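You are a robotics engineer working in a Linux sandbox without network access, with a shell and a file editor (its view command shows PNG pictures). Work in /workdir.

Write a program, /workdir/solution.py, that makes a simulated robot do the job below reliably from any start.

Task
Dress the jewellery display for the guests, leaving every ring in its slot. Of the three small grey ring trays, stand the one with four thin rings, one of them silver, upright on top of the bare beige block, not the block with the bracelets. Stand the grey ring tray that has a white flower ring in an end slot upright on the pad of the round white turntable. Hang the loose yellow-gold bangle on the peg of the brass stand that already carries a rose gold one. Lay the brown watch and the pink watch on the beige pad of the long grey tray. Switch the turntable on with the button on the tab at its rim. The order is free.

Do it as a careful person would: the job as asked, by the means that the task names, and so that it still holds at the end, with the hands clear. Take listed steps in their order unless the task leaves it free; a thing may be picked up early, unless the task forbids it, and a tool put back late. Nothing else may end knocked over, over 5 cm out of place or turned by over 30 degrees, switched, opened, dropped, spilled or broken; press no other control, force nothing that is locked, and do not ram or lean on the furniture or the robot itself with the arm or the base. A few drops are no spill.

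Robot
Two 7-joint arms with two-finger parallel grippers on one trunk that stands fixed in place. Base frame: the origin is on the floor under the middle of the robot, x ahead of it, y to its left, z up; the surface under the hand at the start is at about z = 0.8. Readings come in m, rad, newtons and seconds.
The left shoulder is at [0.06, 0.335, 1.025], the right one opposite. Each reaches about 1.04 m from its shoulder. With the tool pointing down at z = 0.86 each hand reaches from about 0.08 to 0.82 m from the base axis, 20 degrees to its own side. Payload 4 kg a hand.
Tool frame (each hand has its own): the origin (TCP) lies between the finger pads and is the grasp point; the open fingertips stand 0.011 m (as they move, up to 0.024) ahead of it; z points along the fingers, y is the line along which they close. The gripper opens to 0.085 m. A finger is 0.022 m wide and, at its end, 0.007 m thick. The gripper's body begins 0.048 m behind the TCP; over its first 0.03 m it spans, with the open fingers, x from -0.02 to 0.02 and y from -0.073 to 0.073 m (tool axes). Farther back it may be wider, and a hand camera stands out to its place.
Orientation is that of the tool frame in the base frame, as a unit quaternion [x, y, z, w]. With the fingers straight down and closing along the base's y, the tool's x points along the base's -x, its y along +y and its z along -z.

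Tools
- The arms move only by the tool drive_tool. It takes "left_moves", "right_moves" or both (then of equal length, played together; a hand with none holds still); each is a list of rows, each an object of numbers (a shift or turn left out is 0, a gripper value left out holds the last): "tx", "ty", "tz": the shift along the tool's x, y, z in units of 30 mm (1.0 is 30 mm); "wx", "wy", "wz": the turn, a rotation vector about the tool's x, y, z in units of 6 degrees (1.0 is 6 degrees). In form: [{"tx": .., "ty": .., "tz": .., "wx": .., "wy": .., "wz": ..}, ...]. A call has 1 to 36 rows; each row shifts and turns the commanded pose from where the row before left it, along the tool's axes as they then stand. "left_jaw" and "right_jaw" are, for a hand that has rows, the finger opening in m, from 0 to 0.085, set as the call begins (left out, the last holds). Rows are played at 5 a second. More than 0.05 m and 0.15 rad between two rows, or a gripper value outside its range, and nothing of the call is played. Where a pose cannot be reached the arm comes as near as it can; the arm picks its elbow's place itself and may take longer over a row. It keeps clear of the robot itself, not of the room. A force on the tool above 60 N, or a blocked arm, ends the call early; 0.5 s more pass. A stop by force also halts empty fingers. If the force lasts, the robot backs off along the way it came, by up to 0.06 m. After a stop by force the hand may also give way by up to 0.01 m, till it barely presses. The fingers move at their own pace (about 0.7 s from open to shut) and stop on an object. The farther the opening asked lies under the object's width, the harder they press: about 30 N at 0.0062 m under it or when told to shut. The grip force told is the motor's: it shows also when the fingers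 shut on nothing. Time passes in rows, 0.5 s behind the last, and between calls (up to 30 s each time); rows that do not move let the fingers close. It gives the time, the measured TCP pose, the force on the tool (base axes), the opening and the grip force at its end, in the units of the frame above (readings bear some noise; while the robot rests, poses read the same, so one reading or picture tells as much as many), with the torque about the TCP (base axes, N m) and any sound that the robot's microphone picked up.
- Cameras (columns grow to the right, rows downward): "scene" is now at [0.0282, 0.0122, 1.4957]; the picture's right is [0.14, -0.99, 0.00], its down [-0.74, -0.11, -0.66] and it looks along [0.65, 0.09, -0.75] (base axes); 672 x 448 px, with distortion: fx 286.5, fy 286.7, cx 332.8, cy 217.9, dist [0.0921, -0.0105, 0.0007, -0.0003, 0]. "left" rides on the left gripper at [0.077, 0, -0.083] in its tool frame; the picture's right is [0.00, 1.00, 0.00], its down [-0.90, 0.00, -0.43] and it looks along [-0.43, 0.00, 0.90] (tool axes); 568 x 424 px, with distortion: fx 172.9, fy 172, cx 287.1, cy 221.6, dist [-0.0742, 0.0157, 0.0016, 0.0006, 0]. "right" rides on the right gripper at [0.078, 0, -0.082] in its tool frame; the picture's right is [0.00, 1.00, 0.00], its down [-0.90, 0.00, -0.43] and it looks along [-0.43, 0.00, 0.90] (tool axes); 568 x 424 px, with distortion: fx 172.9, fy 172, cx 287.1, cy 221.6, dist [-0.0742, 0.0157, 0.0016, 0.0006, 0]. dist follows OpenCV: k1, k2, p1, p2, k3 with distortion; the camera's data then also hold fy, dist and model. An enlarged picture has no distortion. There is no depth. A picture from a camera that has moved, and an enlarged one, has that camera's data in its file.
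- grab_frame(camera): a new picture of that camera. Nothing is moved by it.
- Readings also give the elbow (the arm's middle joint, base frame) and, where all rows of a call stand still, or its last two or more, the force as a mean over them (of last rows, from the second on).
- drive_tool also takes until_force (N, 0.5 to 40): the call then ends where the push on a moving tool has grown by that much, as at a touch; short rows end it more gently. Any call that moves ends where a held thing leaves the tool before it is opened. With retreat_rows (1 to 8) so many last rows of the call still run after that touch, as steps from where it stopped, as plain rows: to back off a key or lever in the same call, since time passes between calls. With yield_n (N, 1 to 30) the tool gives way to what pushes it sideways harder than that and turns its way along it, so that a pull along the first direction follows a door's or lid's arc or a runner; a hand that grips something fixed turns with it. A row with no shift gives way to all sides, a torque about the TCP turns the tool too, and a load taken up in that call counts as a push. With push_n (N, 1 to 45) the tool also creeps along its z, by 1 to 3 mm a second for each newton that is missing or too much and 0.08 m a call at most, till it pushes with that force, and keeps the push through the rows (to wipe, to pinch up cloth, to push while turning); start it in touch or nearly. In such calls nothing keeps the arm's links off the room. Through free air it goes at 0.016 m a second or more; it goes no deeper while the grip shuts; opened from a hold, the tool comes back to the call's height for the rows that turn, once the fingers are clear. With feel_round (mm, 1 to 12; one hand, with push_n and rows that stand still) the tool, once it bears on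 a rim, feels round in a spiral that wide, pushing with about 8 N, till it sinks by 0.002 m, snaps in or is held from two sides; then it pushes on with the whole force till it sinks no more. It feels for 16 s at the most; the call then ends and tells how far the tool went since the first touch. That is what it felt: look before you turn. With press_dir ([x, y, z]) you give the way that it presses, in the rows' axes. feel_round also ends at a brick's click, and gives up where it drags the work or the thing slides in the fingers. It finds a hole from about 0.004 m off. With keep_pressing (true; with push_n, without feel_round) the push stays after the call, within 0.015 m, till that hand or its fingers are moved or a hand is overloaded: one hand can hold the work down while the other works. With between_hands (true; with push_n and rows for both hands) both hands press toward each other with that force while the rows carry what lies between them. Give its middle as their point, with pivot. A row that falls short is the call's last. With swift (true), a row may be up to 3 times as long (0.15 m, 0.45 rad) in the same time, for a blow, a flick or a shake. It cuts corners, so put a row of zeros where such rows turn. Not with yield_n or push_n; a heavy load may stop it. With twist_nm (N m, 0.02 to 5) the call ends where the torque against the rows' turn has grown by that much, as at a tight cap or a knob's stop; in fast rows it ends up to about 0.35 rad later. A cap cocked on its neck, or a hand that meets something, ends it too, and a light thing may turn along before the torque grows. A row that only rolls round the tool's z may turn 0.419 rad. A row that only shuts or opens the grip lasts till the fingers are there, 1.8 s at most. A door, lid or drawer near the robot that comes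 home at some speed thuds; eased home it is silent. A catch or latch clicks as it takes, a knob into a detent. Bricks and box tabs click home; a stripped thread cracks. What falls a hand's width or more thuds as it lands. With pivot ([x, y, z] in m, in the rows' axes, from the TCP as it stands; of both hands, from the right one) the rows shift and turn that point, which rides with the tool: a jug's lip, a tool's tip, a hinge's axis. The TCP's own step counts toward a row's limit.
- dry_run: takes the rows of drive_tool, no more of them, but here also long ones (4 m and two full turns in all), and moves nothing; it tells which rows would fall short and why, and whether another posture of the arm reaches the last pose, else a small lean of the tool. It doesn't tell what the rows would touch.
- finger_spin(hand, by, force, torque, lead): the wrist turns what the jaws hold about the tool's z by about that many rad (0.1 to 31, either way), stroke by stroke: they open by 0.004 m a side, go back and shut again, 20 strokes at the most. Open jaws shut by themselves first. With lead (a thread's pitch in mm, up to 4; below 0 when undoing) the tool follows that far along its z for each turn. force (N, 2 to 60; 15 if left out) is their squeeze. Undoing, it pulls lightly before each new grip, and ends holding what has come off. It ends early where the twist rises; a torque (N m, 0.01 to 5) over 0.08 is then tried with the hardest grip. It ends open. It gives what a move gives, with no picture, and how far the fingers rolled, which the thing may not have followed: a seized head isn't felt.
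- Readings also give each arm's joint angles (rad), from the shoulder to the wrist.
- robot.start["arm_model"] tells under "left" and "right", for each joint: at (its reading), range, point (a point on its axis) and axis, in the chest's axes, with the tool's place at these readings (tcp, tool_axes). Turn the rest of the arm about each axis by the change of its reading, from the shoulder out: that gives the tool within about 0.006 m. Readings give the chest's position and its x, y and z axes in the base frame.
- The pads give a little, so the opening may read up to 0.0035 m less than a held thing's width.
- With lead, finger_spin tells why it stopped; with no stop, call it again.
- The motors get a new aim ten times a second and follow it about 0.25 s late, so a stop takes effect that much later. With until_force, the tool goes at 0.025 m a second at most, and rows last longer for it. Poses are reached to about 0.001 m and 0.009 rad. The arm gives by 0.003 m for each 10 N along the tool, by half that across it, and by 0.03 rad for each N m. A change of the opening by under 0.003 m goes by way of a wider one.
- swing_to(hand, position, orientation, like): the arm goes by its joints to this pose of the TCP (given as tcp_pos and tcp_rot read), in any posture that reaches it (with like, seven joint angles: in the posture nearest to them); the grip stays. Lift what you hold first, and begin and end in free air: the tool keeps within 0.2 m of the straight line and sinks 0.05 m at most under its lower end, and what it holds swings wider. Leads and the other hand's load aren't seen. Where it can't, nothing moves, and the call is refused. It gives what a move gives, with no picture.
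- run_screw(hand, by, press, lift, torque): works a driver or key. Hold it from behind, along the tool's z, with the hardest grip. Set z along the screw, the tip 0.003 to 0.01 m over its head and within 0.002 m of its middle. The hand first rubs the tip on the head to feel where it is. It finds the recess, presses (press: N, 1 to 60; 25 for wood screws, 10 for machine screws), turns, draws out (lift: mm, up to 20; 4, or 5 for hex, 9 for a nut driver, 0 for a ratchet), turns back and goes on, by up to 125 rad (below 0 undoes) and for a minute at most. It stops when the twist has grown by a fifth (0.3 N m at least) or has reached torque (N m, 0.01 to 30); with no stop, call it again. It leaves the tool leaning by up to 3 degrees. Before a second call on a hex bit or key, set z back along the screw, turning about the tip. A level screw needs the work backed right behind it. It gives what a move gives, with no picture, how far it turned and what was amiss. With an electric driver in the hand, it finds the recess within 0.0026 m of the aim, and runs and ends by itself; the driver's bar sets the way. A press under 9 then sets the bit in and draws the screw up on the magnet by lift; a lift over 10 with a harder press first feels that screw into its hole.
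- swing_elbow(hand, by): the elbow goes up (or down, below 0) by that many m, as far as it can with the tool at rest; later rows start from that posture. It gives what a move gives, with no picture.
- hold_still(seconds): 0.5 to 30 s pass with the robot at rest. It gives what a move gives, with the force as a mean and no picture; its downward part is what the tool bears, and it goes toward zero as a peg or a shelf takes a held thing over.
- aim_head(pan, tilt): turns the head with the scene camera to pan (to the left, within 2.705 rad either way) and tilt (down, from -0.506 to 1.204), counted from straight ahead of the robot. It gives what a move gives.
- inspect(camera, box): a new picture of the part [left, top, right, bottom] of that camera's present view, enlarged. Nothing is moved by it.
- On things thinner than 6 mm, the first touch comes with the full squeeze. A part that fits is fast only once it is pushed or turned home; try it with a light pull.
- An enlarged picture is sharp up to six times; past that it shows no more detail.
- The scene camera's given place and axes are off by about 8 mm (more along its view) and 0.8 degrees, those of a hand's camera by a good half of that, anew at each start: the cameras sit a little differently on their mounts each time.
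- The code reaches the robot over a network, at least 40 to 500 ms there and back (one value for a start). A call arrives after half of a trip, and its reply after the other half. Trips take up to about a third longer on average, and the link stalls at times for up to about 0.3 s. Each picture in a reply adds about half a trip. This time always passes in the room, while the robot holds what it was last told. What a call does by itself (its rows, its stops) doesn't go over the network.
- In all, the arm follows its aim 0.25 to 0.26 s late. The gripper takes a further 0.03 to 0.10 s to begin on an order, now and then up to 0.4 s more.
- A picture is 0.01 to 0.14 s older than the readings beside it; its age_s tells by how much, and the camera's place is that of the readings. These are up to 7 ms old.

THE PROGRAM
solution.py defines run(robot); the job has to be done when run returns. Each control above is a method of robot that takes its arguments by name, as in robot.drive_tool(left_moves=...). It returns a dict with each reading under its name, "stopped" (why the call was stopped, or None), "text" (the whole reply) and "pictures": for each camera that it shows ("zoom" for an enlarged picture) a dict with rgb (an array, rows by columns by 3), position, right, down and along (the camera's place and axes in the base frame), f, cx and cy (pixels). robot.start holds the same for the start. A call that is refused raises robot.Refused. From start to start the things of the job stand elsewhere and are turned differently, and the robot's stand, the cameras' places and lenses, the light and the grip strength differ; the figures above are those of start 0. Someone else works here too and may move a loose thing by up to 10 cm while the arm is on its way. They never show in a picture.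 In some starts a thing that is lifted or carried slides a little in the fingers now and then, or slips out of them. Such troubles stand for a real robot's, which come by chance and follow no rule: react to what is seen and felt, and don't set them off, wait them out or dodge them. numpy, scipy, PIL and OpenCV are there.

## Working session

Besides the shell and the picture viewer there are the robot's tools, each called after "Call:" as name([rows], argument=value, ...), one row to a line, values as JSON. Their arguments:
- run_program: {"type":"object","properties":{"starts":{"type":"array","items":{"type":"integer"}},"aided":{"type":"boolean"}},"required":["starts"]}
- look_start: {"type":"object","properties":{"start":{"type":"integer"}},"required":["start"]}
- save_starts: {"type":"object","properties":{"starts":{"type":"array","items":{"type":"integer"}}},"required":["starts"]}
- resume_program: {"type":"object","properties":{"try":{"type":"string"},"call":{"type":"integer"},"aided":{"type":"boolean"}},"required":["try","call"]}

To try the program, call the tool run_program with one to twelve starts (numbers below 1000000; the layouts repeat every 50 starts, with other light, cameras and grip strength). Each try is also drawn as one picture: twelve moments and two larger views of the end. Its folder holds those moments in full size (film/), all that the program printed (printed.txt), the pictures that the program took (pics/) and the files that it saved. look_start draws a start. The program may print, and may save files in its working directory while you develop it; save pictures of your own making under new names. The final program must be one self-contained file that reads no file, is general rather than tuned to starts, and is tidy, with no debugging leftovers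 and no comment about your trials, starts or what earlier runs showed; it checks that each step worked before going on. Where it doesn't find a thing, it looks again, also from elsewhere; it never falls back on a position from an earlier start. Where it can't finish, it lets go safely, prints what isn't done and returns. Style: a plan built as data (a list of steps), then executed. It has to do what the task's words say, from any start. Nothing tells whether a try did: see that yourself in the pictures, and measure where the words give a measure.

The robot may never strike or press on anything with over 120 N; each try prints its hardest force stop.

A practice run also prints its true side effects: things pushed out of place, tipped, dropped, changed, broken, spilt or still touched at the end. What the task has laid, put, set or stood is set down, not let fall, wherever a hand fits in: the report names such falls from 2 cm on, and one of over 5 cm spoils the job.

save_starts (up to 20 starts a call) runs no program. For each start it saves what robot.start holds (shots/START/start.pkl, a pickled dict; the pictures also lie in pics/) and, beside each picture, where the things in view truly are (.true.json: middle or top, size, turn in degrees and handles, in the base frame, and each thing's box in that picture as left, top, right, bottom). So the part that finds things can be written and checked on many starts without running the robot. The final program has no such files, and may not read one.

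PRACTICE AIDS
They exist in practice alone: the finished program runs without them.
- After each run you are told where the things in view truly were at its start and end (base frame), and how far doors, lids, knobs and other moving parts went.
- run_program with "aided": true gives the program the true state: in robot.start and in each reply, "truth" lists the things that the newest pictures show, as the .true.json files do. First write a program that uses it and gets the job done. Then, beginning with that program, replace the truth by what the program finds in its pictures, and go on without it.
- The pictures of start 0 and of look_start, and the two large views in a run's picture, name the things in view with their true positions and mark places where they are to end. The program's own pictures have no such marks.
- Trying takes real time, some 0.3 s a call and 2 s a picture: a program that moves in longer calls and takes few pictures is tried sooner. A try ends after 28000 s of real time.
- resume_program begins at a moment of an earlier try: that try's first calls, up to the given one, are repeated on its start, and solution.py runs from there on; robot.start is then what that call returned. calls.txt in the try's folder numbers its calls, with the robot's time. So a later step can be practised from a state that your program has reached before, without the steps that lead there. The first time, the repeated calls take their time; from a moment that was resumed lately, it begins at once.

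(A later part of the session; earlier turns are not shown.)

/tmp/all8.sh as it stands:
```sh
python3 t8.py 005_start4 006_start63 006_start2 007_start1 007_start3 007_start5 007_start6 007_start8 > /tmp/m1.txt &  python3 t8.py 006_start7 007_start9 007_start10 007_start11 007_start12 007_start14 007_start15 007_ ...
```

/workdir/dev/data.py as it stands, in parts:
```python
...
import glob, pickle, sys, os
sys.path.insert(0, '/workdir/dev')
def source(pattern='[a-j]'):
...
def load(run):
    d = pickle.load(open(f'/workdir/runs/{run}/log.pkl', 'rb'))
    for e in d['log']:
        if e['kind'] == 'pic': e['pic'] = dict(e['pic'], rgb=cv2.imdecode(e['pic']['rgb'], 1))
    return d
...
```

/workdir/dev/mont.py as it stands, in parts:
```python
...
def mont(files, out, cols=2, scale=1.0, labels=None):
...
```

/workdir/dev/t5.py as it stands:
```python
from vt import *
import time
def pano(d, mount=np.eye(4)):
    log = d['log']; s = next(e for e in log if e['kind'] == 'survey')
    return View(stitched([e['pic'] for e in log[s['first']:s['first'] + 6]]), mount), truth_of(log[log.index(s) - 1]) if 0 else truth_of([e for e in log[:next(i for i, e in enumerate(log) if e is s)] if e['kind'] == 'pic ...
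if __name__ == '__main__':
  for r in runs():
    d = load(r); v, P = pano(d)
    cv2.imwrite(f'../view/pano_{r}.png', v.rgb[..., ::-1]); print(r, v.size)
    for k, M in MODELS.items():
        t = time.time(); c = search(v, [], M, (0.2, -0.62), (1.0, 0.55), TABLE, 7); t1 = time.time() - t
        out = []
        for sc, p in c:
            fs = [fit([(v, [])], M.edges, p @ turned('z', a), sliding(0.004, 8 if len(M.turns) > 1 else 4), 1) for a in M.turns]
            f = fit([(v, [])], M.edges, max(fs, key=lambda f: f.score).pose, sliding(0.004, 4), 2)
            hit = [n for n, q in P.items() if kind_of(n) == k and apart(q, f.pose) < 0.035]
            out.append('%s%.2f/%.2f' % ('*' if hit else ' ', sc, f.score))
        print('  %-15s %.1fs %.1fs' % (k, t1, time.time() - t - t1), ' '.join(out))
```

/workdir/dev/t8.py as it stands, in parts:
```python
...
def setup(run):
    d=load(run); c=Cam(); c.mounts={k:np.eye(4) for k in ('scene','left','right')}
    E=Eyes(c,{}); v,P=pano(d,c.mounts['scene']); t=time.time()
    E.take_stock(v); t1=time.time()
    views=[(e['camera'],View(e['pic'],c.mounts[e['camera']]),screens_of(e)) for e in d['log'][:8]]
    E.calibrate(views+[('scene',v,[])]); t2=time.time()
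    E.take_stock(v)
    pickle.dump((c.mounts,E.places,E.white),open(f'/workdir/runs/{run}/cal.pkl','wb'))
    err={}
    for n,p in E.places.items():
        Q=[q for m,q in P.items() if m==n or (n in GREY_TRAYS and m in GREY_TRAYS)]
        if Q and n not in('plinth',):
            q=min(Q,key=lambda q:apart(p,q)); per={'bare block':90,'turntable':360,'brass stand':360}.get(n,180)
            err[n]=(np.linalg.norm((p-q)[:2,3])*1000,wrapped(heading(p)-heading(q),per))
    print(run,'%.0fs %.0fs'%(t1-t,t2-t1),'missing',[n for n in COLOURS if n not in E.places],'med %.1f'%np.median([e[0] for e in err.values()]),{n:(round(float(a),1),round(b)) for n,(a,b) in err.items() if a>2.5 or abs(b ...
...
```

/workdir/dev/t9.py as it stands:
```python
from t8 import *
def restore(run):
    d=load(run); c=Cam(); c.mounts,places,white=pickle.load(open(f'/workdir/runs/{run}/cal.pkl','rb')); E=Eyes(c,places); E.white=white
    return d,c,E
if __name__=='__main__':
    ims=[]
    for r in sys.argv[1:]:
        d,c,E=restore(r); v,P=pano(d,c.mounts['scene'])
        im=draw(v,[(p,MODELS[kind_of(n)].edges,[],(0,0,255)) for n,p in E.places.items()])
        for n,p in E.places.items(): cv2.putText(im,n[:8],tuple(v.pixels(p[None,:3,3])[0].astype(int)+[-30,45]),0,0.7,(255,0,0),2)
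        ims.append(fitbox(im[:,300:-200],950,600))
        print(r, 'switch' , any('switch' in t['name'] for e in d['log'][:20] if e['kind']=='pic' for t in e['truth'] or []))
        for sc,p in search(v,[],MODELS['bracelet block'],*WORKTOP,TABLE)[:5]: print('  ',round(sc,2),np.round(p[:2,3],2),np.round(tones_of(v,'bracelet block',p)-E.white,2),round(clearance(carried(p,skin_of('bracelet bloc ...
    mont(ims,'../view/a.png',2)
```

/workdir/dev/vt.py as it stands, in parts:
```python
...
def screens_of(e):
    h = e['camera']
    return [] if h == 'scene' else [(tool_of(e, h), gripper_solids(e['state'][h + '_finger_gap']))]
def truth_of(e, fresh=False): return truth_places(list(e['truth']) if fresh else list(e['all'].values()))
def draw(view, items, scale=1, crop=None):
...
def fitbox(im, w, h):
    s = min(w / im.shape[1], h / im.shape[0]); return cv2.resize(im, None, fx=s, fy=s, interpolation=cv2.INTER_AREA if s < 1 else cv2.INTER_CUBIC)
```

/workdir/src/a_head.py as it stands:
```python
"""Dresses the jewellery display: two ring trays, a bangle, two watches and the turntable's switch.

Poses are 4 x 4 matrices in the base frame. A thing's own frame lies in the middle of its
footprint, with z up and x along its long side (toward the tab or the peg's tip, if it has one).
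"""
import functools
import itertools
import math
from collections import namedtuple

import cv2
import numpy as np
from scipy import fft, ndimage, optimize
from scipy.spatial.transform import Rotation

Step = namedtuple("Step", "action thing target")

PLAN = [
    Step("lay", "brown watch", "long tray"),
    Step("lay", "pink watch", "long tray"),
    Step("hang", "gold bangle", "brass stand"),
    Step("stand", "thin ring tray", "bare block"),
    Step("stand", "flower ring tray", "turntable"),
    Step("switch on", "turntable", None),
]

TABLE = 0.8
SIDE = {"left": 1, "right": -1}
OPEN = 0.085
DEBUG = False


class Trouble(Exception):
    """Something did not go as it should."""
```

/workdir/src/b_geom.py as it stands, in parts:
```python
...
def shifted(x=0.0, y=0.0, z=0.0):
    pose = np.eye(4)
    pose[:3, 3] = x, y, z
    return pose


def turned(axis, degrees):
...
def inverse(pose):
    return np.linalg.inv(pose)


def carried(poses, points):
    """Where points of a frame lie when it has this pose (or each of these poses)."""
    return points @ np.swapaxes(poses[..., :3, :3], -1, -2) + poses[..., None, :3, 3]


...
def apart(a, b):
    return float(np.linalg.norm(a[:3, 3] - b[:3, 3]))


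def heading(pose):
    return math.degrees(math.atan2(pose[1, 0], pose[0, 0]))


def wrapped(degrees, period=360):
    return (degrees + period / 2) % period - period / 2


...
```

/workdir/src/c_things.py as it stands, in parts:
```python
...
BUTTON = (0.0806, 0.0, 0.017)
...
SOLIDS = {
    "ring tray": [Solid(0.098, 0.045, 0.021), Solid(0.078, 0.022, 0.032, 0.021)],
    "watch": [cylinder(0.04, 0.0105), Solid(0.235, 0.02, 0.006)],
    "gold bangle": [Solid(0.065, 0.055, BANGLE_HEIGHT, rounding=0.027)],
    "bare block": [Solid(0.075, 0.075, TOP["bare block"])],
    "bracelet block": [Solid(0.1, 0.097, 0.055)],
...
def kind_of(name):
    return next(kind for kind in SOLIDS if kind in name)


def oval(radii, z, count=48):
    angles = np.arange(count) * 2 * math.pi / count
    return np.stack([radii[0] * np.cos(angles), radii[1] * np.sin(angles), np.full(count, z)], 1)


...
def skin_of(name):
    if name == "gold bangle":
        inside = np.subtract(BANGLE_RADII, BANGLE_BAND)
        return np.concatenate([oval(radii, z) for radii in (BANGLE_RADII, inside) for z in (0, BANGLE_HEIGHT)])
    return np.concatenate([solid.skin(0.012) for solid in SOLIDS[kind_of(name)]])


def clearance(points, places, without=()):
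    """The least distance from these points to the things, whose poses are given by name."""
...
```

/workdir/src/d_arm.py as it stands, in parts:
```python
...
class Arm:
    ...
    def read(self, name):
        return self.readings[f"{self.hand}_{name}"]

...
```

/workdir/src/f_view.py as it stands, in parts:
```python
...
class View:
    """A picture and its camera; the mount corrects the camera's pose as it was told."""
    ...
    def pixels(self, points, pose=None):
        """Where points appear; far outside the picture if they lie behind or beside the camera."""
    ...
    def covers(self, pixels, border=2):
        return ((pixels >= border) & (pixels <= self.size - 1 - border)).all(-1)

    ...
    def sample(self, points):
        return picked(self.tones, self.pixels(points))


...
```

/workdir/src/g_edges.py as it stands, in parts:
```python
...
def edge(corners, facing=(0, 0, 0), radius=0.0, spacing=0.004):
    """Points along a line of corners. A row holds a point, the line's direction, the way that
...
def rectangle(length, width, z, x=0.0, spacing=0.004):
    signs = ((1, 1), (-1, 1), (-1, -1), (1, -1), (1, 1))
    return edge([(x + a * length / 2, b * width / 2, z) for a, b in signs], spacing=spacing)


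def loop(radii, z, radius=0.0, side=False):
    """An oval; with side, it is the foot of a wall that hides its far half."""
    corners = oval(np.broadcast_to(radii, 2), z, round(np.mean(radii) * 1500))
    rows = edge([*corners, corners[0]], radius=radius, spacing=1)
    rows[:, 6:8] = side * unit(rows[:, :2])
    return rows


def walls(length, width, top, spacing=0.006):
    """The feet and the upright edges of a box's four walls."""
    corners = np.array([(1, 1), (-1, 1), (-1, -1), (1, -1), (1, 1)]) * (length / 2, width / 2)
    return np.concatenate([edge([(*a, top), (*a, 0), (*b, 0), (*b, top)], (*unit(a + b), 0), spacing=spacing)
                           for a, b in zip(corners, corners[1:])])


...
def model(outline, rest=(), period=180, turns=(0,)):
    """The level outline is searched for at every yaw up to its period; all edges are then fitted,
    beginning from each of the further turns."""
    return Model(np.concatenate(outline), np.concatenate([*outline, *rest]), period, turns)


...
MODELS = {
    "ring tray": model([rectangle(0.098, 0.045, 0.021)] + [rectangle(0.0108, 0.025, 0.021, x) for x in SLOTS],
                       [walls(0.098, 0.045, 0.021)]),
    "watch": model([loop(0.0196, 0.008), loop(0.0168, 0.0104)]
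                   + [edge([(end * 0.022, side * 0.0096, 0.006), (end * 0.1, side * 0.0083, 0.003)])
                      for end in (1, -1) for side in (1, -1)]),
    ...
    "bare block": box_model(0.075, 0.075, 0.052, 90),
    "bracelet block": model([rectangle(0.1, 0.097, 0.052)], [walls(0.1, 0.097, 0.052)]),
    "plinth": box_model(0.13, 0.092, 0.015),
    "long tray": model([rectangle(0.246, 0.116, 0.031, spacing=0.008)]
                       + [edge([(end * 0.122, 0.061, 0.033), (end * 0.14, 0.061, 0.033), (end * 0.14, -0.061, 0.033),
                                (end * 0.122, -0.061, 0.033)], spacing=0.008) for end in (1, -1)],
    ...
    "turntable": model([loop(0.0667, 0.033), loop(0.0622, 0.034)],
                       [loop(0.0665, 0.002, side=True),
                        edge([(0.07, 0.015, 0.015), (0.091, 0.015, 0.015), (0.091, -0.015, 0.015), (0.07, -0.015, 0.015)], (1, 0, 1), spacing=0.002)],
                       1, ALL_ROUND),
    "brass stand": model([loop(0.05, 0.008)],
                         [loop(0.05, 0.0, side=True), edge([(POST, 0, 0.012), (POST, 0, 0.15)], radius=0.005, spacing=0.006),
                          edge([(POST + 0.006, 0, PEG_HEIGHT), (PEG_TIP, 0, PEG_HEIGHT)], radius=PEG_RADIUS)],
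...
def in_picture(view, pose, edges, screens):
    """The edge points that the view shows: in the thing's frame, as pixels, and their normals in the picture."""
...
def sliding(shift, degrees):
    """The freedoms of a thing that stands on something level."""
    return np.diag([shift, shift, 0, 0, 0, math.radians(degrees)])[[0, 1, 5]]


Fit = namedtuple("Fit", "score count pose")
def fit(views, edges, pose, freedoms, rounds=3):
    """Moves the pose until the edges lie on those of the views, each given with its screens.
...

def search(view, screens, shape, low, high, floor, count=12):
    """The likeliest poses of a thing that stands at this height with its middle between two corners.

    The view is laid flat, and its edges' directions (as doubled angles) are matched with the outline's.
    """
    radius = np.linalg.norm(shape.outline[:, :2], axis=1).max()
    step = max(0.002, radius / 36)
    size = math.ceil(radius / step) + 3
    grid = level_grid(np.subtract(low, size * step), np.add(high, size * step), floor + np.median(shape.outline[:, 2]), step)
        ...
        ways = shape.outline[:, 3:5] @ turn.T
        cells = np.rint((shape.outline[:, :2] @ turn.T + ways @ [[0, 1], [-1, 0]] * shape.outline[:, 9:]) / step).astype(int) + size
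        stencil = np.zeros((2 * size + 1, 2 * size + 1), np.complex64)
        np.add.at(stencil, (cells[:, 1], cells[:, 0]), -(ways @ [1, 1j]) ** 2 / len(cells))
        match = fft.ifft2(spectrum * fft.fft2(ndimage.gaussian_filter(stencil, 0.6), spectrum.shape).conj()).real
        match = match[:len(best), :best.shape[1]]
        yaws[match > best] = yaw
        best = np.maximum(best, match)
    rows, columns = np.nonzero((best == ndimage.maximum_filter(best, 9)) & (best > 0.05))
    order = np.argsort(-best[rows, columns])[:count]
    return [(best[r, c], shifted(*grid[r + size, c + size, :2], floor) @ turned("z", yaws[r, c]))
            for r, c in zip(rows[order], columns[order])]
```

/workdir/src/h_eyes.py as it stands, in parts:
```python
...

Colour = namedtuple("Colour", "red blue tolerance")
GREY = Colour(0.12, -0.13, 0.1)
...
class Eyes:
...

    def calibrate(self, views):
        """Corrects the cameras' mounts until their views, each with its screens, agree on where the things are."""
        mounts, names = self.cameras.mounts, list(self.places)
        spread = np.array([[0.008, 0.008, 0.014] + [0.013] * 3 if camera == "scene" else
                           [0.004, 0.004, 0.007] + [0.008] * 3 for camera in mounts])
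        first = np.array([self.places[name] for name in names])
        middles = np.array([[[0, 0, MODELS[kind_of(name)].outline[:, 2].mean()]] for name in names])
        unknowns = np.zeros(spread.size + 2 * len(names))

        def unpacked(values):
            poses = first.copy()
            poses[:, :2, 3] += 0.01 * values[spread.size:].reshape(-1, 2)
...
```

View /workdir/view/a.png

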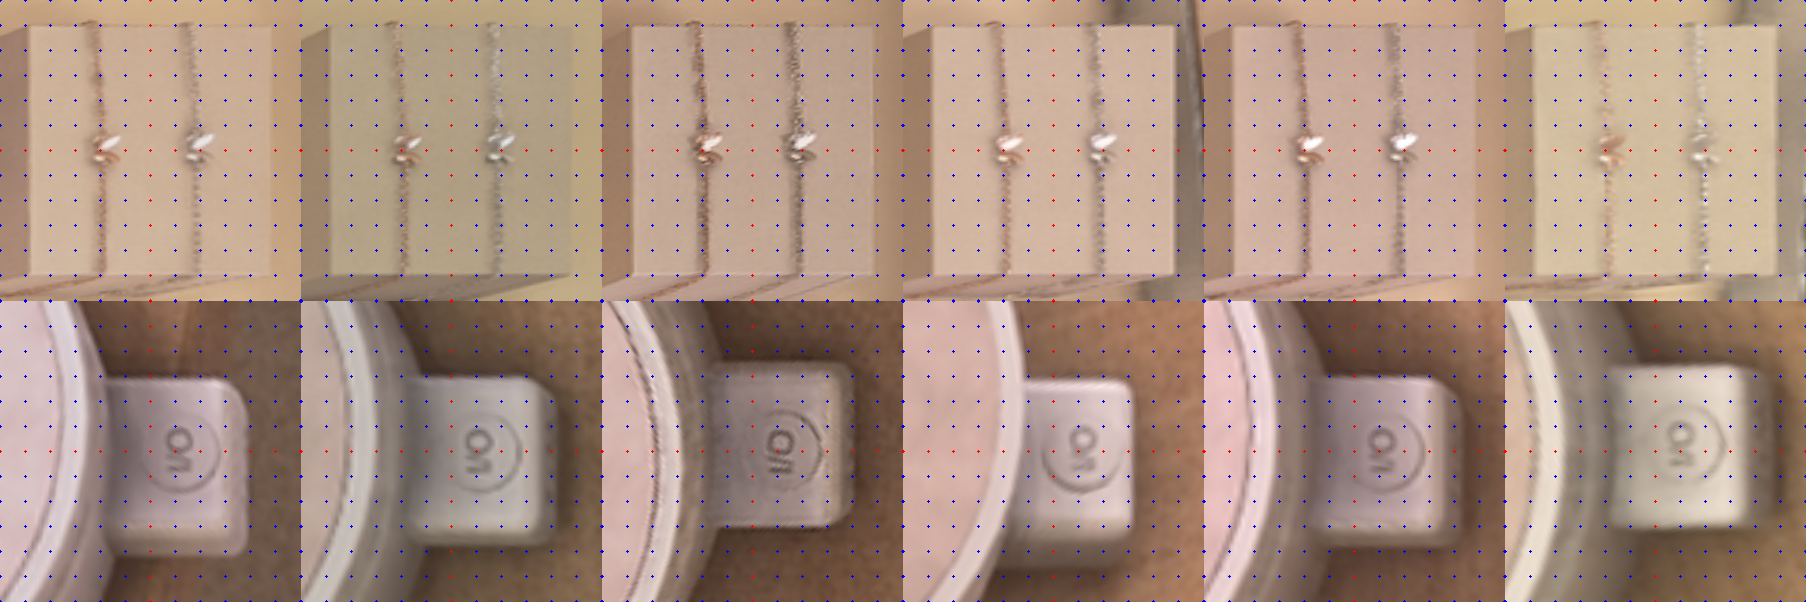

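```bash
cd /workdir && python3 - <<'E'
p='src/g_edges.py'; s=open(p).read()
s=s.replace('''model([rectangle(0.1, 0.097, 0.052)], [walls(0.1, 0.097, 0.052)]),''','''model([rectangle(0.1, 0.097, 0.052)] + [edge([(-0.048, y, 0.053), (0.048, y, 0.053)], spacing=0.003)
                                                             for y in (0.019, -0.019)], [walls(0.1, 0.097, 0.052)]),''')
s=s.replace('''                       [loop(0.0665, 0.002, side=True),
                        edge([(0.07, 0.015, 0.015), (0.091, 0.015, 0.015), (0.091, -0.015, 0.015), (0.07, -0.015, 0.015)], (1, 0, 1), spacing=0.002)],
''','''                       [loop(0.0665, 0.002, side=True),
                        edge(oval((0.0078, 0.0078), 0, 20) + BUTTON, (1, 0, 1)),
                        edge([(x, y, 0.015) for x, y in ((0.07, 0.015), (0.091, 0.015), (0.091, -0.015), (0.07, -0.015))],
                             (1, 0, 1), spacing=0.002)],
''')
a=s.index("    rows, columns = np.nonzero((best")
s=s[:a]+'''    rows, columns = np.nonzero((best == ndimage.maximum_filter(best, 9)) & (best > 0.1))
    matches, extent = [], np.abs(shape.outline[:, :2]).max(0)
    for r, c in sorted(zip(rows, columns), key=lambda cell: -best[cell])[:4 * count]:
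        pose = shifted(*grid[r + size, c + size, :2], floor) @ turned("z", yaws[r, c])
        if all((np.abs((inverse(other) @ pose)[:2, 3]) > extent).any() for _, other in matches):
            matches.append((best[r, c], pose))
    return matches[:count]


'''
s=s.replace("floor, count=12)","floor, count=10)")
open(p,'w').write(s)

p='src/h_eyes.py'; s=open(p).read()
a=s.index("Colour = namedtuple"); b=s.index("    def calibrate(")
s=s[:a]+'''Colour = namedtuple("Colour", "warmth tint spread")
GREY_TRAYS = ("thin ring tray", "flower ring tray", "third ring tray")
COLOURS = {
    "turntable": Colour(0, 0, 0.2),
    "pink watch": Colour(0.53, 0.97, 0.25),
    "brown watch": Colour(0.82, 0.06, 0.25),
    "bare block": Colour(0.3, -0.02, 0.1),
    "brass stand": Colour(0.82, -0.22, 0.25),
    "long tray": Colour(0.67, -0.07, 0.15),
    "gold bangle": Colour(0.97, -0.13, 0.17),
    "green ring tray": Colour(0.06, -0.18, 0.09),
    "pink ring tray": Colour(0.27, 0.22, 0.09),
    **dict.fromkeys(GREY_TRAYS, Colour(0.24, 0.0, 0.09)),
    "bracelet block": Colour(0.36, -0.08, 0.07),
    "plinth": Colour(0.1, 0.05, 0.12),
}
SWATCHES = {
    "turntable": np.concatenate([oval((0.0645, 0.0645), 0.034), oval((0.008, 0.011), 0, 24) + BUTTON]),
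    "watch": np.array(list(itertools.product((-0.08, -0.06, -0.04, 0.04, 0.06, 0.08), (-0.003, 0.003), [0.004]))),
    "bare block": oval((0.033, 0.033), 0.052),
    "brass stand": oval((0.04, 0.04), 0.008),
    "long tray": oval((0.08, 0.008), 0.031),
    "gold bangle": oval((0.031, 0.026), 0.005),
    "ring tray": np.array(list(itertools.product(np.linspace(-0.04, 0.04, 6), (-0.0175, 0.0175), [0.021]))),
    "bracelet block": oval((0.04, 0.04), 0.052),
    "plinth": oval((0.058, 0.04), 0.015),
}
WORKTOP = ((0.17, -0.66), (0.95, 0.62))
CONVINCING = 0.36


class Eyes:
    """Finds the things in the pictures and keeps their places."""

    def __init__(self, cameras, places):
        self.cameras, self.places = cameras, places
        self.white = np.zeros(3)

    def others(self, name):
        return [(place, SOLIDS[kind_of(other)]) for other, place in self.places.items() if other != name]

    def miscolour(self, name, view, pose):
        """For points on the thing: how far their colour is from the thing's, in spreads."""
        _, red, blue = (view.sample(carried(pose, SWATCHES[kind_of(name)])) - self.white).T
        warmth, tint, spread = COLOURS[name]
        return np.hypot((red - blue - warmth) / 2.2, red + blue - tint) / spread

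    def rating(self, name, view, screens, score, pose):
        """How likely a search's match is this thing, by outline and colour; it cannot lie within another."""
        outline = MODELS[kind_of(name)].outline
        share = len(in_picture(view, pose, outline, screens)[0]) / len(outline)
        core = carried(pose, skin_of(name) * (0.9, 0.8, 0.6) + (0, 0, 0.003))
        if share < 0.25 or clearance(core, self.places, [name]) < -0.002:
            return 0.0
        return (score / max(share, 0.45) ** 0.7 - 0.04 * np.median(self.miscolour(name, view, pose)) ** 2
                - 3 * max(0.0, np.hypot(*pose[:2, 3]) - 0.95))

    def refined(self, name, view, screens, pose):
        """Fits all of a thing's edges. A round thing's yaw is sought all round, and stays as it was in doubt."""
        shape, known = MODELS[kind_of(name)], self.places.get(name)
        views = [(view, screens + self.others(name))]
        starts = [(0.0, pose @ turned("z", turn)) for turn in shape.turns]
        if len(starts) > 1 and known is not None and apart(pose, known) < 0.01:
            starts.append((0.03, pose @ turned("z", heading(known) - heading(pose))))

        def merit(bonus, start):
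            found = fit(views, shape.edges, start, sliding(0.004, 8), 1)
            off = np.minimum(self.miscolour(name, view, found.pose), 2).mean()
            return Fit(bonus + found.score * found.count / len(shape.edges) - 0.15 * off, found.count, found.pose)

        best = max(itertools.starmap(merit, starts), key=lambda found: found.score)
        return fit(views, shape.edges, best.pose, sliding(0.003, 4))

    def take_stock(self, view):
        """Finds every thing on the table anew. The grey trays are not yet told apart."""
        self.places.clear()
        for kind, names in itertools.groupby(COLOURS, kind_of):
            names, matches = list(names), search(view, [], MODELS[kind], *WORKTOP, TABLE)
            ratings = np.array([[self.rating(name, view, [], *match) for match in matches] for name in names]).clip(0)
            for row, column in zip(*optimize.linear_sum_assignment(-ratings)):
                if DEBUG: print('   %-17s %.2f %.2f' % (names[row], ratings[row, column], matches[column][0]), np.round(sorted(ratings[row])[::-1][:4], 2))
                RATINGS.append((names[row], ratings[row, column], np.delete(ratings[row], column).max()))
                if ratings[row, column] > CONVINCING:
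                    self.places[names[row]] = self.refined(names[row], view, [], matches[column][1]).pose
            if kind == "turntable" and kind in self.places:
                self.white = np.median(view.sample(carried(self.places[kind], SWATCHES[kind][:48])), 0)

'''+s[b:]
open(p,'w').write(s)
p='src/a_head.py'; s=open(p).read()
s=s.replace("DEBUG = False\n","DEBUG = False; RATINGS = []\n")
open(p,'w').write(s)
p='dev/t8.py'; s=open(p).read()
s=s.replace("    pickle.dump((c.mounts,","    pickle.dump(list(RATINGS),open(f'/tmp/rat_{run}.pkl','wb')); RATINGS.clear()\n    pickle.dump((c.mounts,")
open(p,'w').write(s)
E
cd dev; export OMP_NUM_THREADS=1 OPENBLAS_NUM_THREADS=1; bash /tmp/all8.sh; cat > /tmp/rat.py <<'E'
import pickle,glob,collections,numpy as np
D=collections.defaultdict(list)
for f in glob.glob('/tmp/rat_*.pkl'):
    R=pickle.load(open(f,'rb'))
    for i,(n,a,b) in enumerate(R): D[n,i>=len(R)/2].append((a,b))
for n in dict.fromkeys(k[0] for k in D):
    print('%-17s'%n,' | '.join('min %.2f med %.2f  margin min %.2f  2nd max %.2f'%(v[:,0].min(),np.median(v[:,0]),(v[:,0]-v[:,1]).min(),v[:,1].max()) for v in (np.array(D[n,0]),np.array(D[n,1]))))
E
python3 /tmp/rat.py
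```

```text
005_start4 7s 11s missing [] med 1.0 {}
006_start63 8s 14s missing ['green ring tray', 'pink ring tray'] med 0.9 {}
006_start2 6s 13s missing [] med 0.9 {}
007_start1 7s 10s missing [] med 0.7 {'flower ring tray': (189.8, 23)}
007_start3 6s 13s missing [] med 1.3 {'brass stand': (7.2, 2)}
007_start5 7s 15s missing [] med 1.0 {'flower ring tray': (2.8, 0), 'third ring tray': (223.3, 32)}
007_start6 8s 14s missing [] med 1.4 {}
007_start8 7s 13s missing [] med 1.3 {}
006_start7 7s 13s missing ['bracelet block'] med 0.8 {}
007_start9 8s 14s missing [] med 1.2 {'gold bangle': (0.5, 3)}
007_start10 6s 12s missing ['bracelet block'] med 1.4 {'gold bangle': (2.9, 4)}
007_start11 6s 13s missing [] med 2.7 {'brown watch': (3.2, 0), 'brass stand': (1.3, -3), 'long tray': (3.4, 0), 'gold bangle': (5.2, -6), 'flower ring tray': (2.7, 0), 'third ring tray': (2.8, 0), 'bracelet block': (2.7, 0)}
007_start12 6s 12s missing [] med 1.3 {'gold bangle': (2.8, -4)}
007_start14 8s 14s missing [] med 1.0 {}
007_start15 8s 13s missing ['bracelet block'] med 1.0 {'brown watch': (2.6, 0)}
007_start16 8s 11s missing [] med 0.6 {}
turntable         min 0.59 med 0.76  margin min 0.38  2nd max 0.30 | min 0.74 med 0.79  margin min 0.45  2nd max 0.33
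pink watch        min 0.72 med 0.83  margin min 0.49  2nd max 0.31 | min 0.72 med 0.83  margin min 0.50  2nd max 0.33
brown watch       min 0.62 med 0.67  margin min 0.21  2nd max 0.46 | min 0.64 med 0.68  margin min 0.22  2nd max 0.45
bare block        min 0.59 med 0.80  margin min 0.16  2nd max 0.53 | min 0.68 med 0.80  margin min 0.27  2nd max 0.49
brass stand       min 0.59 med 0.66  margin min 0.10  2nd max 0.52 | min 0.59 med 0.69  margin min 0.14  2nd max 0.48
long tray         min 0.52 med 0.61  margin min 0.17  2nd max 0.38 | min 0.58 med 0.62  margin min 0.21  2nd max 0.38
gold bangle       min 0.66 med 0.73  margin min 0.18  2nd max 0.52 | min 0.67 med 0.73  margin min 0.19  2nd max 0.53
green ring tray   min 0.00 med 0.62  margin min -0.43  2nd max 0.47 | min 0.14 med 0.61  margin min -0.33  2nd max 0.47
pink ring tray    min 0.00 med 0.59  margin min -0.20  2nd max 0.54 | min 0.00 med 0.59  margin min -0.22  2nd max 0.54
thin ring tray    min 0.46 med 0.56  margin min -0.07  2nd max 0.58 | min 0.51 med 0.57  margin min -0.02  2nd max 0.61
flower ring tray  min 0.46 med 0.52  margin min -0.10  2nd max 0.65 | min 0.50 med 0.54  margin min -0.09  2nd max 0.68
third ring tray   min 0.41 med 0.50  margin min -0.20  2nd max 0.65 | min 0.46 med 0.50  margin min -0.18  2nd max 0.68
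bracelet block    min 0.29 med 0.38  margin min 0.02  2nd max 0.34 | min 0.31 med 0.43  margin min 0.05  2nd max 0.32
plinth            min 0.51 med 0.63  margin min 0.01  2nd max 0.53 | min 0.55 med 0.64  margin min 0.09  2nd max 0.51
```

```bash
cd /workdir/dev; export OMP_NUM_THREADS=1 OPENBLAS_NUM_THREADS=1; cat > /tmp/a.py <<'E'
import sys; sys.path.insert(0,'/workdir/dev')
from t9 import *
n='bracelet block'; M0=model([rectangle(0.1, 0.097, 0.052)], [walls(0.1, 0.097, 0.052)])
M1=model([rectangle(0.1, 0.097, 0.052)] + [edge([(-0.048, y, 0.053), (0.048, y, 0.053)], radius=0.0018, spacing=0.005) for y in (0.019, -0.019)], [walls(0.1, 0.097, 0.052)])
for r in sys.argv[1:]:
    d,c,E=restore(r); v,P=pano(d,c.mounts['scene']); E.places.pop(n,0); E.places.pop('plinth',0); s='%-12s'%r
    views=[(View(e['pic'],c.mounts[e['camera']]),screens_of(e)) for e in d['log'][:8]]+[(v,[])]
    for M in (M0,M1):
        T=[];F=[]
        for sc,p in search(v,[],M,*WORKTOP,TABLE):
            ra=E.rating(n,v,[],sc,p)
            if ra<0.15: continue
            (T if apart(p,P[n])<0.01 else F).append((sc,ra,fit(views,M0.edges,p,sliding(0.005,4),2).score))
        s+='  true '+' '.join('%.2f'%x for x in (np.max(T,0) if T else [0]*3))+' false '+' '.join('%.2f'%x for x in (np.max(F,0) if F else [0]*3))+' |'
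    print(s,flush=True)
E
python3 /tmp/a.py 005_start4 006_start63 006_start2 007_start1 007_start3 007_start5 007_start6 007_start8 > /tmp/m1.txt &  python3 /tmp/a.py 006_start7 007_start9 007_start10 007_start11 007_start12 007_start14 007_start15 007_start16 > /tmp/m2.txt; wait; cat /tmp/m1.txt /tmp/m2.txt
```

```text
005_start4    true 0.00 0.00 0.00 false 0.66 0.37 0.09 |  true 0.34 0.34 0.25 false 0.00 0.00 0.00 |
006_start63   true 0.64 0.62 0.29 false 0.77 0.48 0.11 |  true 0.42 0.40 0.29 false 0.40 0.28 0.06 |
006_start2    true 0.61 0.60 0.31 false 0.79 0.40 0.09 |  true 0.42 0.41 0.31 false 0.31 0.25 0.02 |
007_start1    true 0.53 0.49 0.29 false 0.76 0.56 0.09 |  true 0.41 0.38 0.29 false 0.37 0.17 0.09 |
007_start3    true 0.50 0.45 0.27 false 0.77 0.45 0.10 |  true 0.38 0.33 0.27 false 0.36 0.16 0.06 |
007_start5    true 0.52 0.52 0.29 false 0.66 0.47 0.08 |  true 0.44 0.43 0.29 false 0.00 0.00 0.00 |
007_start6    true 0.51 0.49 0.29 false 0.75 0.38 0.07 |  true 0.40 0.37 0.29 false 0.00 0.00 0.00 |
007_start8    true 0.62 0.61 0.29 false 0.73 0.46 0.09 |  true 0.52 0.51 0.29 false 0.33 0.21 0.05 |
006_start7    true 0.50 0.49 0.30 false 0.78 0.40 0.08 |  true 0.35 0.34 0.30 false 0.35 0.24 0.06 |
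007_start9    true 0.52 0.49 0.28 false 0.65 0.39 0.11 |  true 0.48 0.45 0.28 false 0.00 0.00 0.00 |
007_start10   true 0.51 0.45 0.33 false 0.75 0.39 0.07 |  true 0.39 0.33 0.33 false 0.35 0.27 0.05 |
007_start11   true 0.69 0.67 0.32 false 0.75 0.44 0.08 |  true 0.53 0.51 0.32 false 0.33 0.30 0.06 |
007_start12   true 0.58 0.57 0.28 false 0.76 0.45 0.09 |  true 0.46 0.45 0.28 false 0.00 0.00 0.00 |
007_start14   true 0.57 0.57 0.30 false 0.74 0.37 0.09 |  true 0.47 0.46 0.30 false 0.34 0.21 0.05 |
007_start15   true 0.47 0.41 0.26 false 0.73 0.42 0.09 |  true 0.36 0.31 0.26 false 0.00 0.00 0.00 |
007_start16   true 0.65 0.62 0.30 false 0.49 0.47 0.03 |  true 0.46 0.43 0.30 false 0.00 0.00 0.00 |
```

```bash
cd /workdir && python3 - <<'E'
p='src/g_edges.py'; s=open(p).read()
a=s.index('    "bracelet block": model('); b=s.index('    "plinth": box_model')
s=s[:a]+'''    "bracelet block": model([rectangle(0.1, 0.097, 0.052)]
                            + [edge([(-0.048, y, 0.053), (0.048, y, 0.053)], radius=0.0016, spacing=0.008) for y in (0.019, -0.019)],
                            [walls(0.1, 0.097, 0.052)]),
'''+s[b:]
open(p,'w').write(s)
p='src/h_eyes.py'; s=open(p).read()
a=s.index("    def refined("); b=s.index("    def calibrate(")
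s=s[:a]+'''    def refined(self, name, views, pose):
        """Fits all of a thing's edges. A round thing's yaw is sought all round, and stays as it was in doubt."""
        shape, known = MODELS[kind_of(name)], self.places.get(name)
        views = [(view, screens + self.others(name)) for view, screens in views]
        starts = [(0.0, pose @ turned("z", turn)) for turn in shape.turns]
        if len(starts) > 1 and known is not None and apart(pose, known) < 0.01:
            starts.append((0.03, pose @ turned("z", heading(known) - heading(pose))))

        def merit(bonus, start):
            found = fit(views, shape.edges, start, sliding(0.004, 8), 1)
            off = np.minimum(self.miscolour(name, views[0][0], found.pose), 2).mean()
            return found._replace(score=bonus + found.score * found.count / len(shape.edges) / len(views) - 0.15 * off)

        best = max(itertools.starmap(merit, starts), key=lambda found: found.score)
        return fit(views, shape.edges, best.pose, sliding(0.003, 4))

    def take_stock(self, views):
        """Finds every thing anew in the first view, and checks it in all. The grey trays are not yet told apart."""
        self.places.clear()
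        for kind, names in itertools.groupby(COLOURS, kind_of):
            names, matches = list(names), search(*views[0], MODELS[kind], *WORKTOP, TABLE)
            ratings = np.array([[self.rating(name, *views[0], *match) for match in matches] for name in names]).clip(0)
            for column in np.nonzero(ratings.max(0) > 0.2)[0]:
                ratings[:, column] += fit(views, MODELS[kind].edges, matches[column][1], sliding(0.005, 4), 2).score
            for row, column in zip(*optimize.linear_sum_assignment(-ratings)):
                if DEBUG: print('   %-17s %.2f %.2f' % (names[row], ratings[row, column], matches[column][0]), np.round(sorted(ratings[row])[::-1][:4], 2))
                RATINGS.append((names[row], ratings[row, column], np.delete(ratings[row], column).max()))
                if ratings[row, column] > 0.5:
                    self.places[names[row]] = self.refined(names[row], views, matches[column][1]).pose
            if kind == "turntable" and kind in self.places:
                self.white = np.median(views[0][0].sample(carried(self.places[kind], SWATCHES[kind][:48])), 0)

'''+s[b:]
s=s.replace("CONVINCING = 0.36\n","")
open(p,'w').write(s)
p='dev/t8.py'; s=open(p).read()
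s=s.replace("E.take_stock(v); t1","E.take_stock([(v,[])]); t1").replace("    E.take_stock(v)\n","    E.take_stock([(v,[])]+[a[1:] for a in views]); t1-=time.time()-t2\n")
open(p,'w').write(s)
E
cd dev; export OMP_NUM_THREADS=1 OPENBLAS_NUM_THREADS=1; timeout 570 bash /tmp/all8.sh; python3 /tmp/rat.py
```

```text
005_start4 -15s 39s missing [] med 1.0 {'gold bangle': (6.2, -3)}
006_start63 -7s 26s missing ['green ring tray', 'pink ring tray'] med 1.0 {'gold bangle': (1.3, 3)}
006_start2 -11s 29s missing [] med 0.8 {'gold bangle': (4.9, -11)}
007_start1 -16s 43s missing [] med 0.8 {'gold bangle': (4.3, 2), 'flower ring tray': (189.5, 23)}
007_start3 -16s 41s missing [] med 0.9 {'gold bangle': (7.0, 7)}
007_start5 -11s 30s missing [] med 1.2 {'gold bangle': (4.3, 0), 'third ring tray': (223.3, 32)}
007_start6 -6s 24s missing [] med 1.0 {'gold bangle': (5.1, 0)}
007_start8 -15s 30s missing [] med 1.2 {'gold bangle': (0.7, -13)}
006_start7 -15s 39s missing [] med 0.7 {'gold bangle': (6.5, 3)}
007_start9 -6s 28s missing [] med 1.1 {'gold bangle': (3.7, 1)}
007_start10 -13s 28s missing [] med 1.3 {'gold bangle': (3.0, 5)}
007_start11 -16s 42s missing [] med 2.4 {'brown watch': (2.9, 0), 'long tray': (3.1, 0), 'gold bangle': (5.3, -6), 'flower ring tray': (2.6, 0), 'third ring tray': (2.8, -1)}
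007_start12 -16s 40s missing [] med 1.2 {'gold bangle': (5.1, 9)}
007_start14 -10s 33s missing [] med 1.0 {}
007_start15 -6s 26s missing [] med 0.6 {'gold bangle': (8.9, -2)}
007_start16 -15s 30s missing [] med 0.7 {}
turntable         min 0.73 med 1.04  margin min 0.48  2nd max 0.37 | min 0.96 med 1.02  margin min 0.64  2nd max 0.37
pink watch        min 1.10 med 1.29  margin min 0.62  2nd max 0.65 | min 1.16 med 1.28  margin min 0.54  2nd max 0.73
brown watch       min 0.89 med 0.98  margin min 0.06  2nd max 0.87 | min 1.02 med 1.06  margin min 0.18  2nd max 0.85
bare block        min 0.83 med 1.15  margin min 0.23  2nd max 0.70 | min 1.10 med 1.21  margin min 0.52  2nd max 0.58
brass stand       min 0.73 med 0.83  margin min 0.15  2nd max 0.61 | min 0.76 med 0.88  margin min 0.28  2nd max 0.56
long tray         min 0.68 med 0.90  margin min 0.19  2nd max 0.55 | min 0.85 med 0.92  margin min 0.45  2nd max 0.43
gold bangle       min 0.88 med 0.91  margin min 0.26  2nd max 0.67 | min 0.76 med 0.85  margin min 0.21  2nd max 0.65
green ring tray   min 0.00 med 0.87  margin min -0.63  2nd max 0.74 | min 0.14 med 0.87  margin min -0.55  2nd max 0.73
pink ring tray    min 0.00 med 0.82  margin min -0.40  2nd max 0.79 | min 0.00 med 0.85  margin min -0.44  2nd max 0.82
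thin ring tray    min 0.67 med 0.83  margin min -0.06  2nd max 0.86 | min 0.74 med 0.84  margin min -0.03  2nd max 0.87
flower ring tray  min 0.64 med 0.80  margin min -0.14  2nd max 0.91 | min 0.73 med 0.79  margin min -0.10  2nd max 0.96
third ring tray   min 0.58 med 0.75  margin min -0.24  2nd max 0.91 | min 0.69 med 0.74  margin min -0.22  2nd max 0.96
bracelet block    min 0.48 med 0.64  margin min 0.12  2nd max 0.44 | min 0.56 med 0.70  margin min 0.31  2nd max 0.35
plinth            min 0.68 med 0.88  margin min 0.02  2nd max 0.72 | min 0.86 med 0.99  margin min 0.25  2nd max 0.62
```

```bash
cd /workdir/dev; export OMP_NUM_THREADS=1 OPENBLAS_NUM_THREADS=1; cat > /tmp/a.py <<'E'
import sys; sys.path.insert(0,'/workdir/dev')
from t9 import *
n='gold bangle'; ims=[]
for r in ['007_start15','007_start3']:
    d,c,E=restore(r); v,P=pano(d,c.mounts['scene'])
    views=[View(e['pic'],c.mounts[e['camera']]) for e in d['log'][4:8]]+[v]
    for w in views:
        if w.covers(w.pixels(P[n][None,:3,3]),10)[0]:
            ims.append(fitbox(draw(w,[(P[n],MODELS[n].edges,[],(0,255,0)),(E.places[n],MODELS[n].edges,[],(0,0,255))],6 if w is not v else 3,40),300,300))
mont(ims,'../view/a.png',5)
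E
python3 /tmp/a.py
```

```text
(no output)
```

View /workdir/view/a.png

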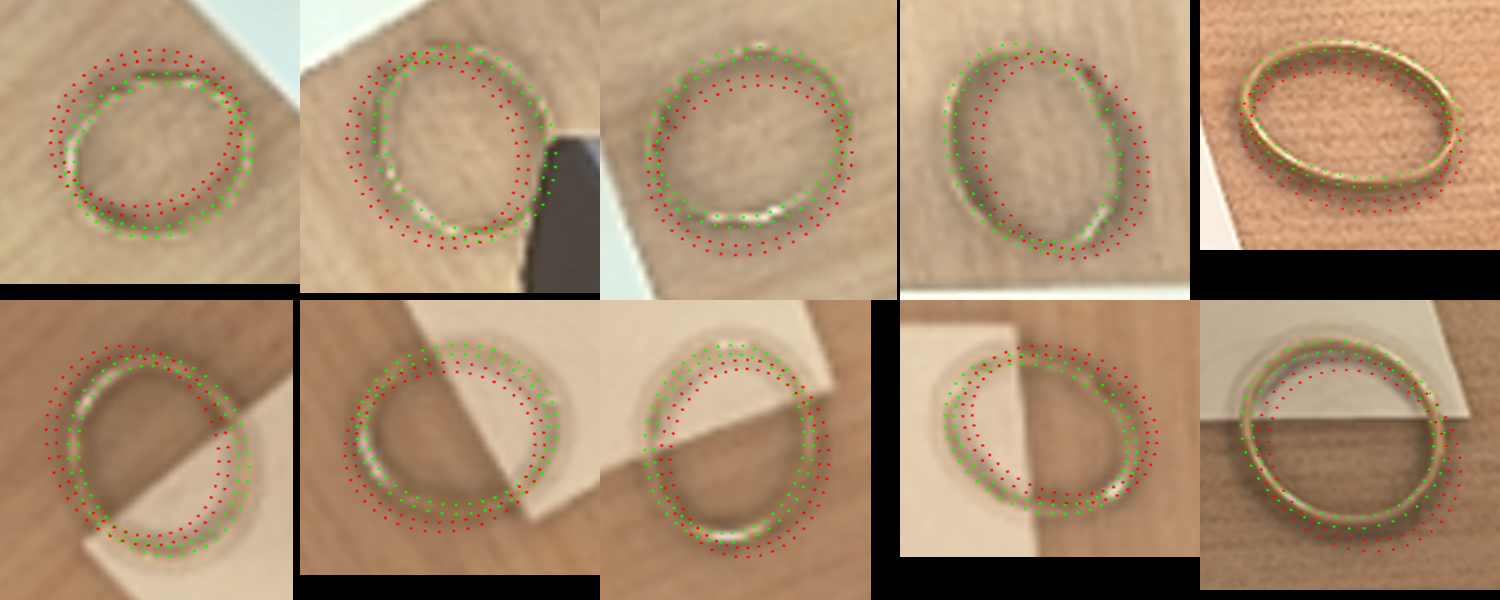

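```bash
cd /workdir && python3 - <<'E'
p='src/h_eyes.py'; s=open(p).read()
s=s.replace("        return fit(views, shape.edges, best.pose, sliding(0.003, 4))\n","        return fit(views[:1], shape.edges, pose @ turned(\"z\", heading(best.pose) - heading(pose)), sliding(0.004, 5))\n")
s=s.replace('''        mounts, names = self.cameras.mounts, list(self.places)
''','''        mounts, names = self.cameras.mounts, [name for name in self.places if name != "gold bangle"]
''')
s=s.rstrip('\n')+'''

    def seek(self, name, view, screens, reach, floors):
        """Looks for a thing in this view, around where it was. Gives its rating and pose."""
        known, best = self.places[name], (0.0, None)
        for floor in floors:
            for score, pose in search(view, screens, MODELS[kind_of(name)], known[:2, 3] - reach, known[:2, 3] + reach, floor, 4):
                rating = self.rating(name, view, screens, score, pose)
                if rating > 0.25:
                    found = self.refined(name, [(view, screens)], pose)
                    LOOKS.append((rating, found))
                    rating += found.score + 0.1 * (apart(found.pose, known) < 0.01)
                    if rating > best[0]:
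                        best = rating, found.pose
        return best


'''
open(p,'w').write(s)
p='src/a_head.py'; s=open(p).read()
s=s.replace("RATINGS = []","RATINGS = []; LOOKS = []")
open(p,'w').write(s)
E
cd dev; cat > t10.py <<'E'
"""close looks against the truth"""
from t9 import *
def closelooks(run):
    d,c,E=restore(run); log=d['log']
    for i,e in enumerate(log):
        if e['kind']=='find' and log[e['first']]['kind']=='pic':
            p=log[i-1]; n=e['args'][1]; t=truth_of(p,True).get(n)
            if t is None or n=='third ring tray' or (n=='gold bangle' and t[2,3]>0.805): continue
            E.places.clear(); E.places.update({k:v for k,v in e['places'].items() if k!='third ring tray'})
            yield E,n,View(p['pic'],c.mounts[p['camera']]),screens_of(p),t,p
if __name__=='__main__':
  out=[]
  for r in sys.argv[2:]:
    for E,n,v,s,t,p in closelooks(r):
        E.places[n]=shifted(0.002,-0.002)@t@turned('z',2); LOOKS.clear(); t0=time.time()
        ra,pose=E.seek(n,v,s,0.13,[t[2,3]]); L=sorted([(a+f.score,a,f.score,apart(f.pose,t)) for a,f in LOOKS],reverse=True)
        per={'bare block':90,'turntable':360,'brass stand':360}.get(n,180)
        out.append(dict(run=r,n=n,t=p['state']['time'],cam=p['camera'],z=t[2,3],dt=time.time()-t0,true=[l for l in L if l[3]<0.01][:1],false=[l for l in L if l[3]>=0.01][:1],pose=pose,
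          err=None if pose is None else (*((pose-t)[:2,3]*1000),wrapped(heading(pose)-heading(t),per))))
  pickle.dump(out,open(sys.argv[1],'wb'))
E
cat > /tmp/s10.py <<'E'
import pickle,numpy as np
O=pickle.load(open('/tmp/o1.pkl','rb'))+pickle.load(open('/tmp/o2.pkl','rb'))
key=lambda o:(o['n'].split()[-1] if 'watch' in o['n'] else o['n'].replace('thin ','').replace('flower ',''))+(' up' if o['z']>0.81 else '')
for k in sorted({key(o) for o in O}):
    A=[o for o in O if key(o)==k]; B=[o for o in A if o['err']]; e=np.array([[np.hypot(*o['err'][:2]),abs(o['err'][2])] for o in B])
    T=np.array([o['true'][0] for o in A if o['true']]); F=np.array([o['false'][0] for o in A if o['false']]+[[0]*4])
    print('%-13s n%3d none%2d %.1fs err med %.1f 90%% %.1f max %.1f yaw %.1f/%.1f | true min %.2f 10%% %.2f (%.2f+%.2f) false max %.2f 90%% %.2f'%(k,len(A),len(A)-len(B),np.mean([o['dt'] for o in A]),*np.percentile(e[:,0],[50,90,100]),np.median(e[:,1]),e[:,1].max(),T[:,0].min(),np.percentile(T[:,0],10),*np.percentile(T[:,1:3],10,axis=0),F[:,0].max(),np.percentile(F[:,0],90)))
for o in O:
    if not o['err'] or np.hypot(*o['err'][:2])>3 or abs(o['err'][2])>(10 if 'bangle' in o['n'] else 3): print(o['run'],o['n'],o['t'],round(o['z'],3),o['err'] and np.round(o['err'],1),np.round(o['true'],2),np.round(o['false'],2))
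E
cat > /tmp/all10.sh <<'E'
python3 t10.py /tmp/o1.pkl 005_start4 006_start63 006_start2 007_start1 007_start3 007_start5 007_start6 007_start8 &  python3 t10.py /tmp/o2.pkl 006_start7 007_start9 007_start10 007_start11 007_start12 007_start14 007_start15 007_start16; wait; python3 /tmp/s10.py
E
export OMP_NUM_THREADS=1 OPENBLAS_NUM_THREADS=1; timeout 570 bash /tmp/all10.sh
```

```text
bare block    n 14 none 0 0.2s err med 1.3 90% 1.8 max 76.2 yaw 0.3/2.7 | true min 0.79 10% 0.95 (0.64+0.28) false max 0.98 90% 0.89
brass stand   n 15 none 0 0.5s err med 1.5 90% 2.7 max 2.9 yaw 0.4/2.3 | true min 0.85 10% 0.86 (0.60+0.25) false max 0.39 90% 0.38
gold bangle   n 28 none 0 0.1s err med 1.5 90% 1.9 max 2.5 yaw 1.0/4.0 | true min 0.80 10% 0.88 (0.66+0.22) false max 0.00 90% 0.00
long tray     n 31 none 0 0.2s err med 6.0 90% 44.7 max 75.4 yaw 0.1/3.5 | true min 0.52 10% 0.57 (0.34+0.20) false max 0.68 90% 0.65
ring tray     n 52 none 0 0.2s err med 2.0 90% 3.2 max 3.8 yaw 0.3/0.8 | true min 0.58 10% 0.79 (0.47+0.26) false max 0.62 90% 0.60
ring tray up  n 28 none 0 0.2s err med 1.7 90% 3.0 max 3.4 yaw 0.3/0.7 | true min 0.62 10% 0.72 (0.40+0.29) false max 0.46 90% 0.42
turntable     n 30 none 0 0.7s err med 1.3 90% 1.9 max 2.0 yaw 0.3/1.0 | true min 0.84 10% 0.91 (0.61+0.27) false max 0.32 90% 0.29
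watch         n 69 none 0 0.2s err med 1.3 90% 1.9 max 12.9 yaw 0.3/0.8 | true min 0.88 10% 0.96 (0.67+0.30) false max 1.05 90% 0.58
watch up      n 31 none 0 0.2s err med 1.0 90% 2.3 max 2.7 yaw 0.2/0.7 | true min 1.00 10% 1.08 (0.71+0.34) false max 0.50 90% 0.48
005_start4 long tray 82.5 0.801 [-13.7  -1.4   0.1] [] [[0.56 0.35 0.22 0.01]]
005_start4 long tray 137.0 0.8 [ 5.9 -0.5 -0.9] [[0.6  0.43 0.17 0.01]] []
006_start63 long tray 108.2 0.8 [-6.7 -0.3 -0.1] [[0.76 0.56 0.2  0.01]] []
006_start63 bare block 222.0 0.8 [-41.4 -64.    2.7] [[0.79 0.56 0.23 0.  ]] [[0.98 0.43 0.55 0.08]]
006_start2 long tray 117.2 0.801 [75.4  2.4 -3.5] [] [[0.49 0.33 0.16 0.08]]
006_start2 flower ring tray 304.4 0.834 [ 2.1 -2.2 -0.3] [[0.74 0.38 0.35 0.  ]] []
007_start1 long tray 181.9 0.801 [45.   2.5  0.1] [] [[0.6  0.37 0.23 0.05]]
007_start3 long tray 76.7 0.801 [44.3  3.2  0.1] [] [[0.68 0.44 0.24 0.04]]
007_start3 thin ring tray 222.7 0.801 [1.3 2.9 0.1] [[1.03 0.68 0.35 0.  ]] []
007_start3 thin ring tray 225.5 0.801 [1.7 3.3 0.1] [[0.96 0.64 0.32 0.  ]] []
007_start3 flower ring tray 268.8 0.801 [ 2.9 -1.5  0.6] [[0.82 0.48 0.34 0.  ]] []
007_start3 flower ring tray 271.8 0.801 [ 2.7 -1.4  0.4] [[0.77 0.44 0.33 0.  ]] []
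007_start3 flower ring tray 299.1 0.834 [ 3.3 -1.   0.1] [[0.77 0.44 0.33 0.  ]] []
007_start5 long tray 129.4 0.8 [42.1  0.  -0.1] [] [[0.61 0.46 0.15 0.04]]
007_start5 flower ring tray 279.6 0.801 [ 1.1  2.9 -0.4] [[0.82 0.51 0.31 0.  ]] []
007_start6 long tray 111.6 0.801 [44.4  2.7  0.1] [] [[0.65 0.41 0.24 0.04]]
007_start6 long tray 177.6 0.8 [46.4  0.7  1.1] [] [[0.57 0.44 0.13 0.05]]
007_start8 brown watch 59.1 0.8 [  6.3 -11.2  -0.6] [] [[1.05 0.68 0.36 0.01]]
007_start8 long tray 97.4 0.801 [-13.4  -5.3   0.9] [] [[0.48 0.3  0.18 0.01]]
006_start7 long tray 146.5 0.8 [-1.8 14.7 -1.1] [] [[0.47 0.36 0.11 0.01]]
007_start9 long tray 87.1 0.801 [-1.3  3.8 -0.2] [[0.75 0.44 0.31 0.  ]] []
007_start9 long tray 168.0 0.801 [41.8  0.1 -0. ] [] [[0.59 0.47 0.12 0.04]]
007_start12 long tray 83.6 0.801 [44.7 -0.7  0.2] [] [[0.65 0.43 0.23 0.04]]
007_start12 long tray 128.3 0.801 [40.9  0.7  0. ] [] [[0.64 0.45 0.19 0.04]]
007_start12 thin ring tray 229.1 0.801 [-3.4  0.8  0.5] [[0.83 0.47 0.36 0.  ]] []
007_start12 thin ring tray 232.5 0.801 [-3.6  0.9  0.4] [[0.83 0.47 0.36 0.  ]] []
007_start14 long tray 75.9 0.801 [-15.9  -0.1   0.1] [] [[0.49 0.32 0.17 0.02]]
007_start14 long tray 122.8 0.8 [-15.3  -1.4   1.7] [] [[0.45 0.31 0.13 0.02]]
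007_start14 flower ring tray 259.2 0.801 [-0.1 -3.2 -0.6] [[0.97 0.6  0.36 0.  ]] []
007_start14 flower ring tray 262.2 0.801 [-0.3 -3.6 -0.6] [[0.94 0.59 0.35 0.  ]] []
007_start14 flower ring tray 292.6 0.834 [ 1.3 -3.1 -0.2] [[0.78 0.43 0.35 0.  ]] []
007_start15 long tray 117.9 0.801 [-3.7  1.   0.1] [[0.76 0.55 0.21 0.  ]] [[0.41 0.29 0.12 0.1 ]]
```

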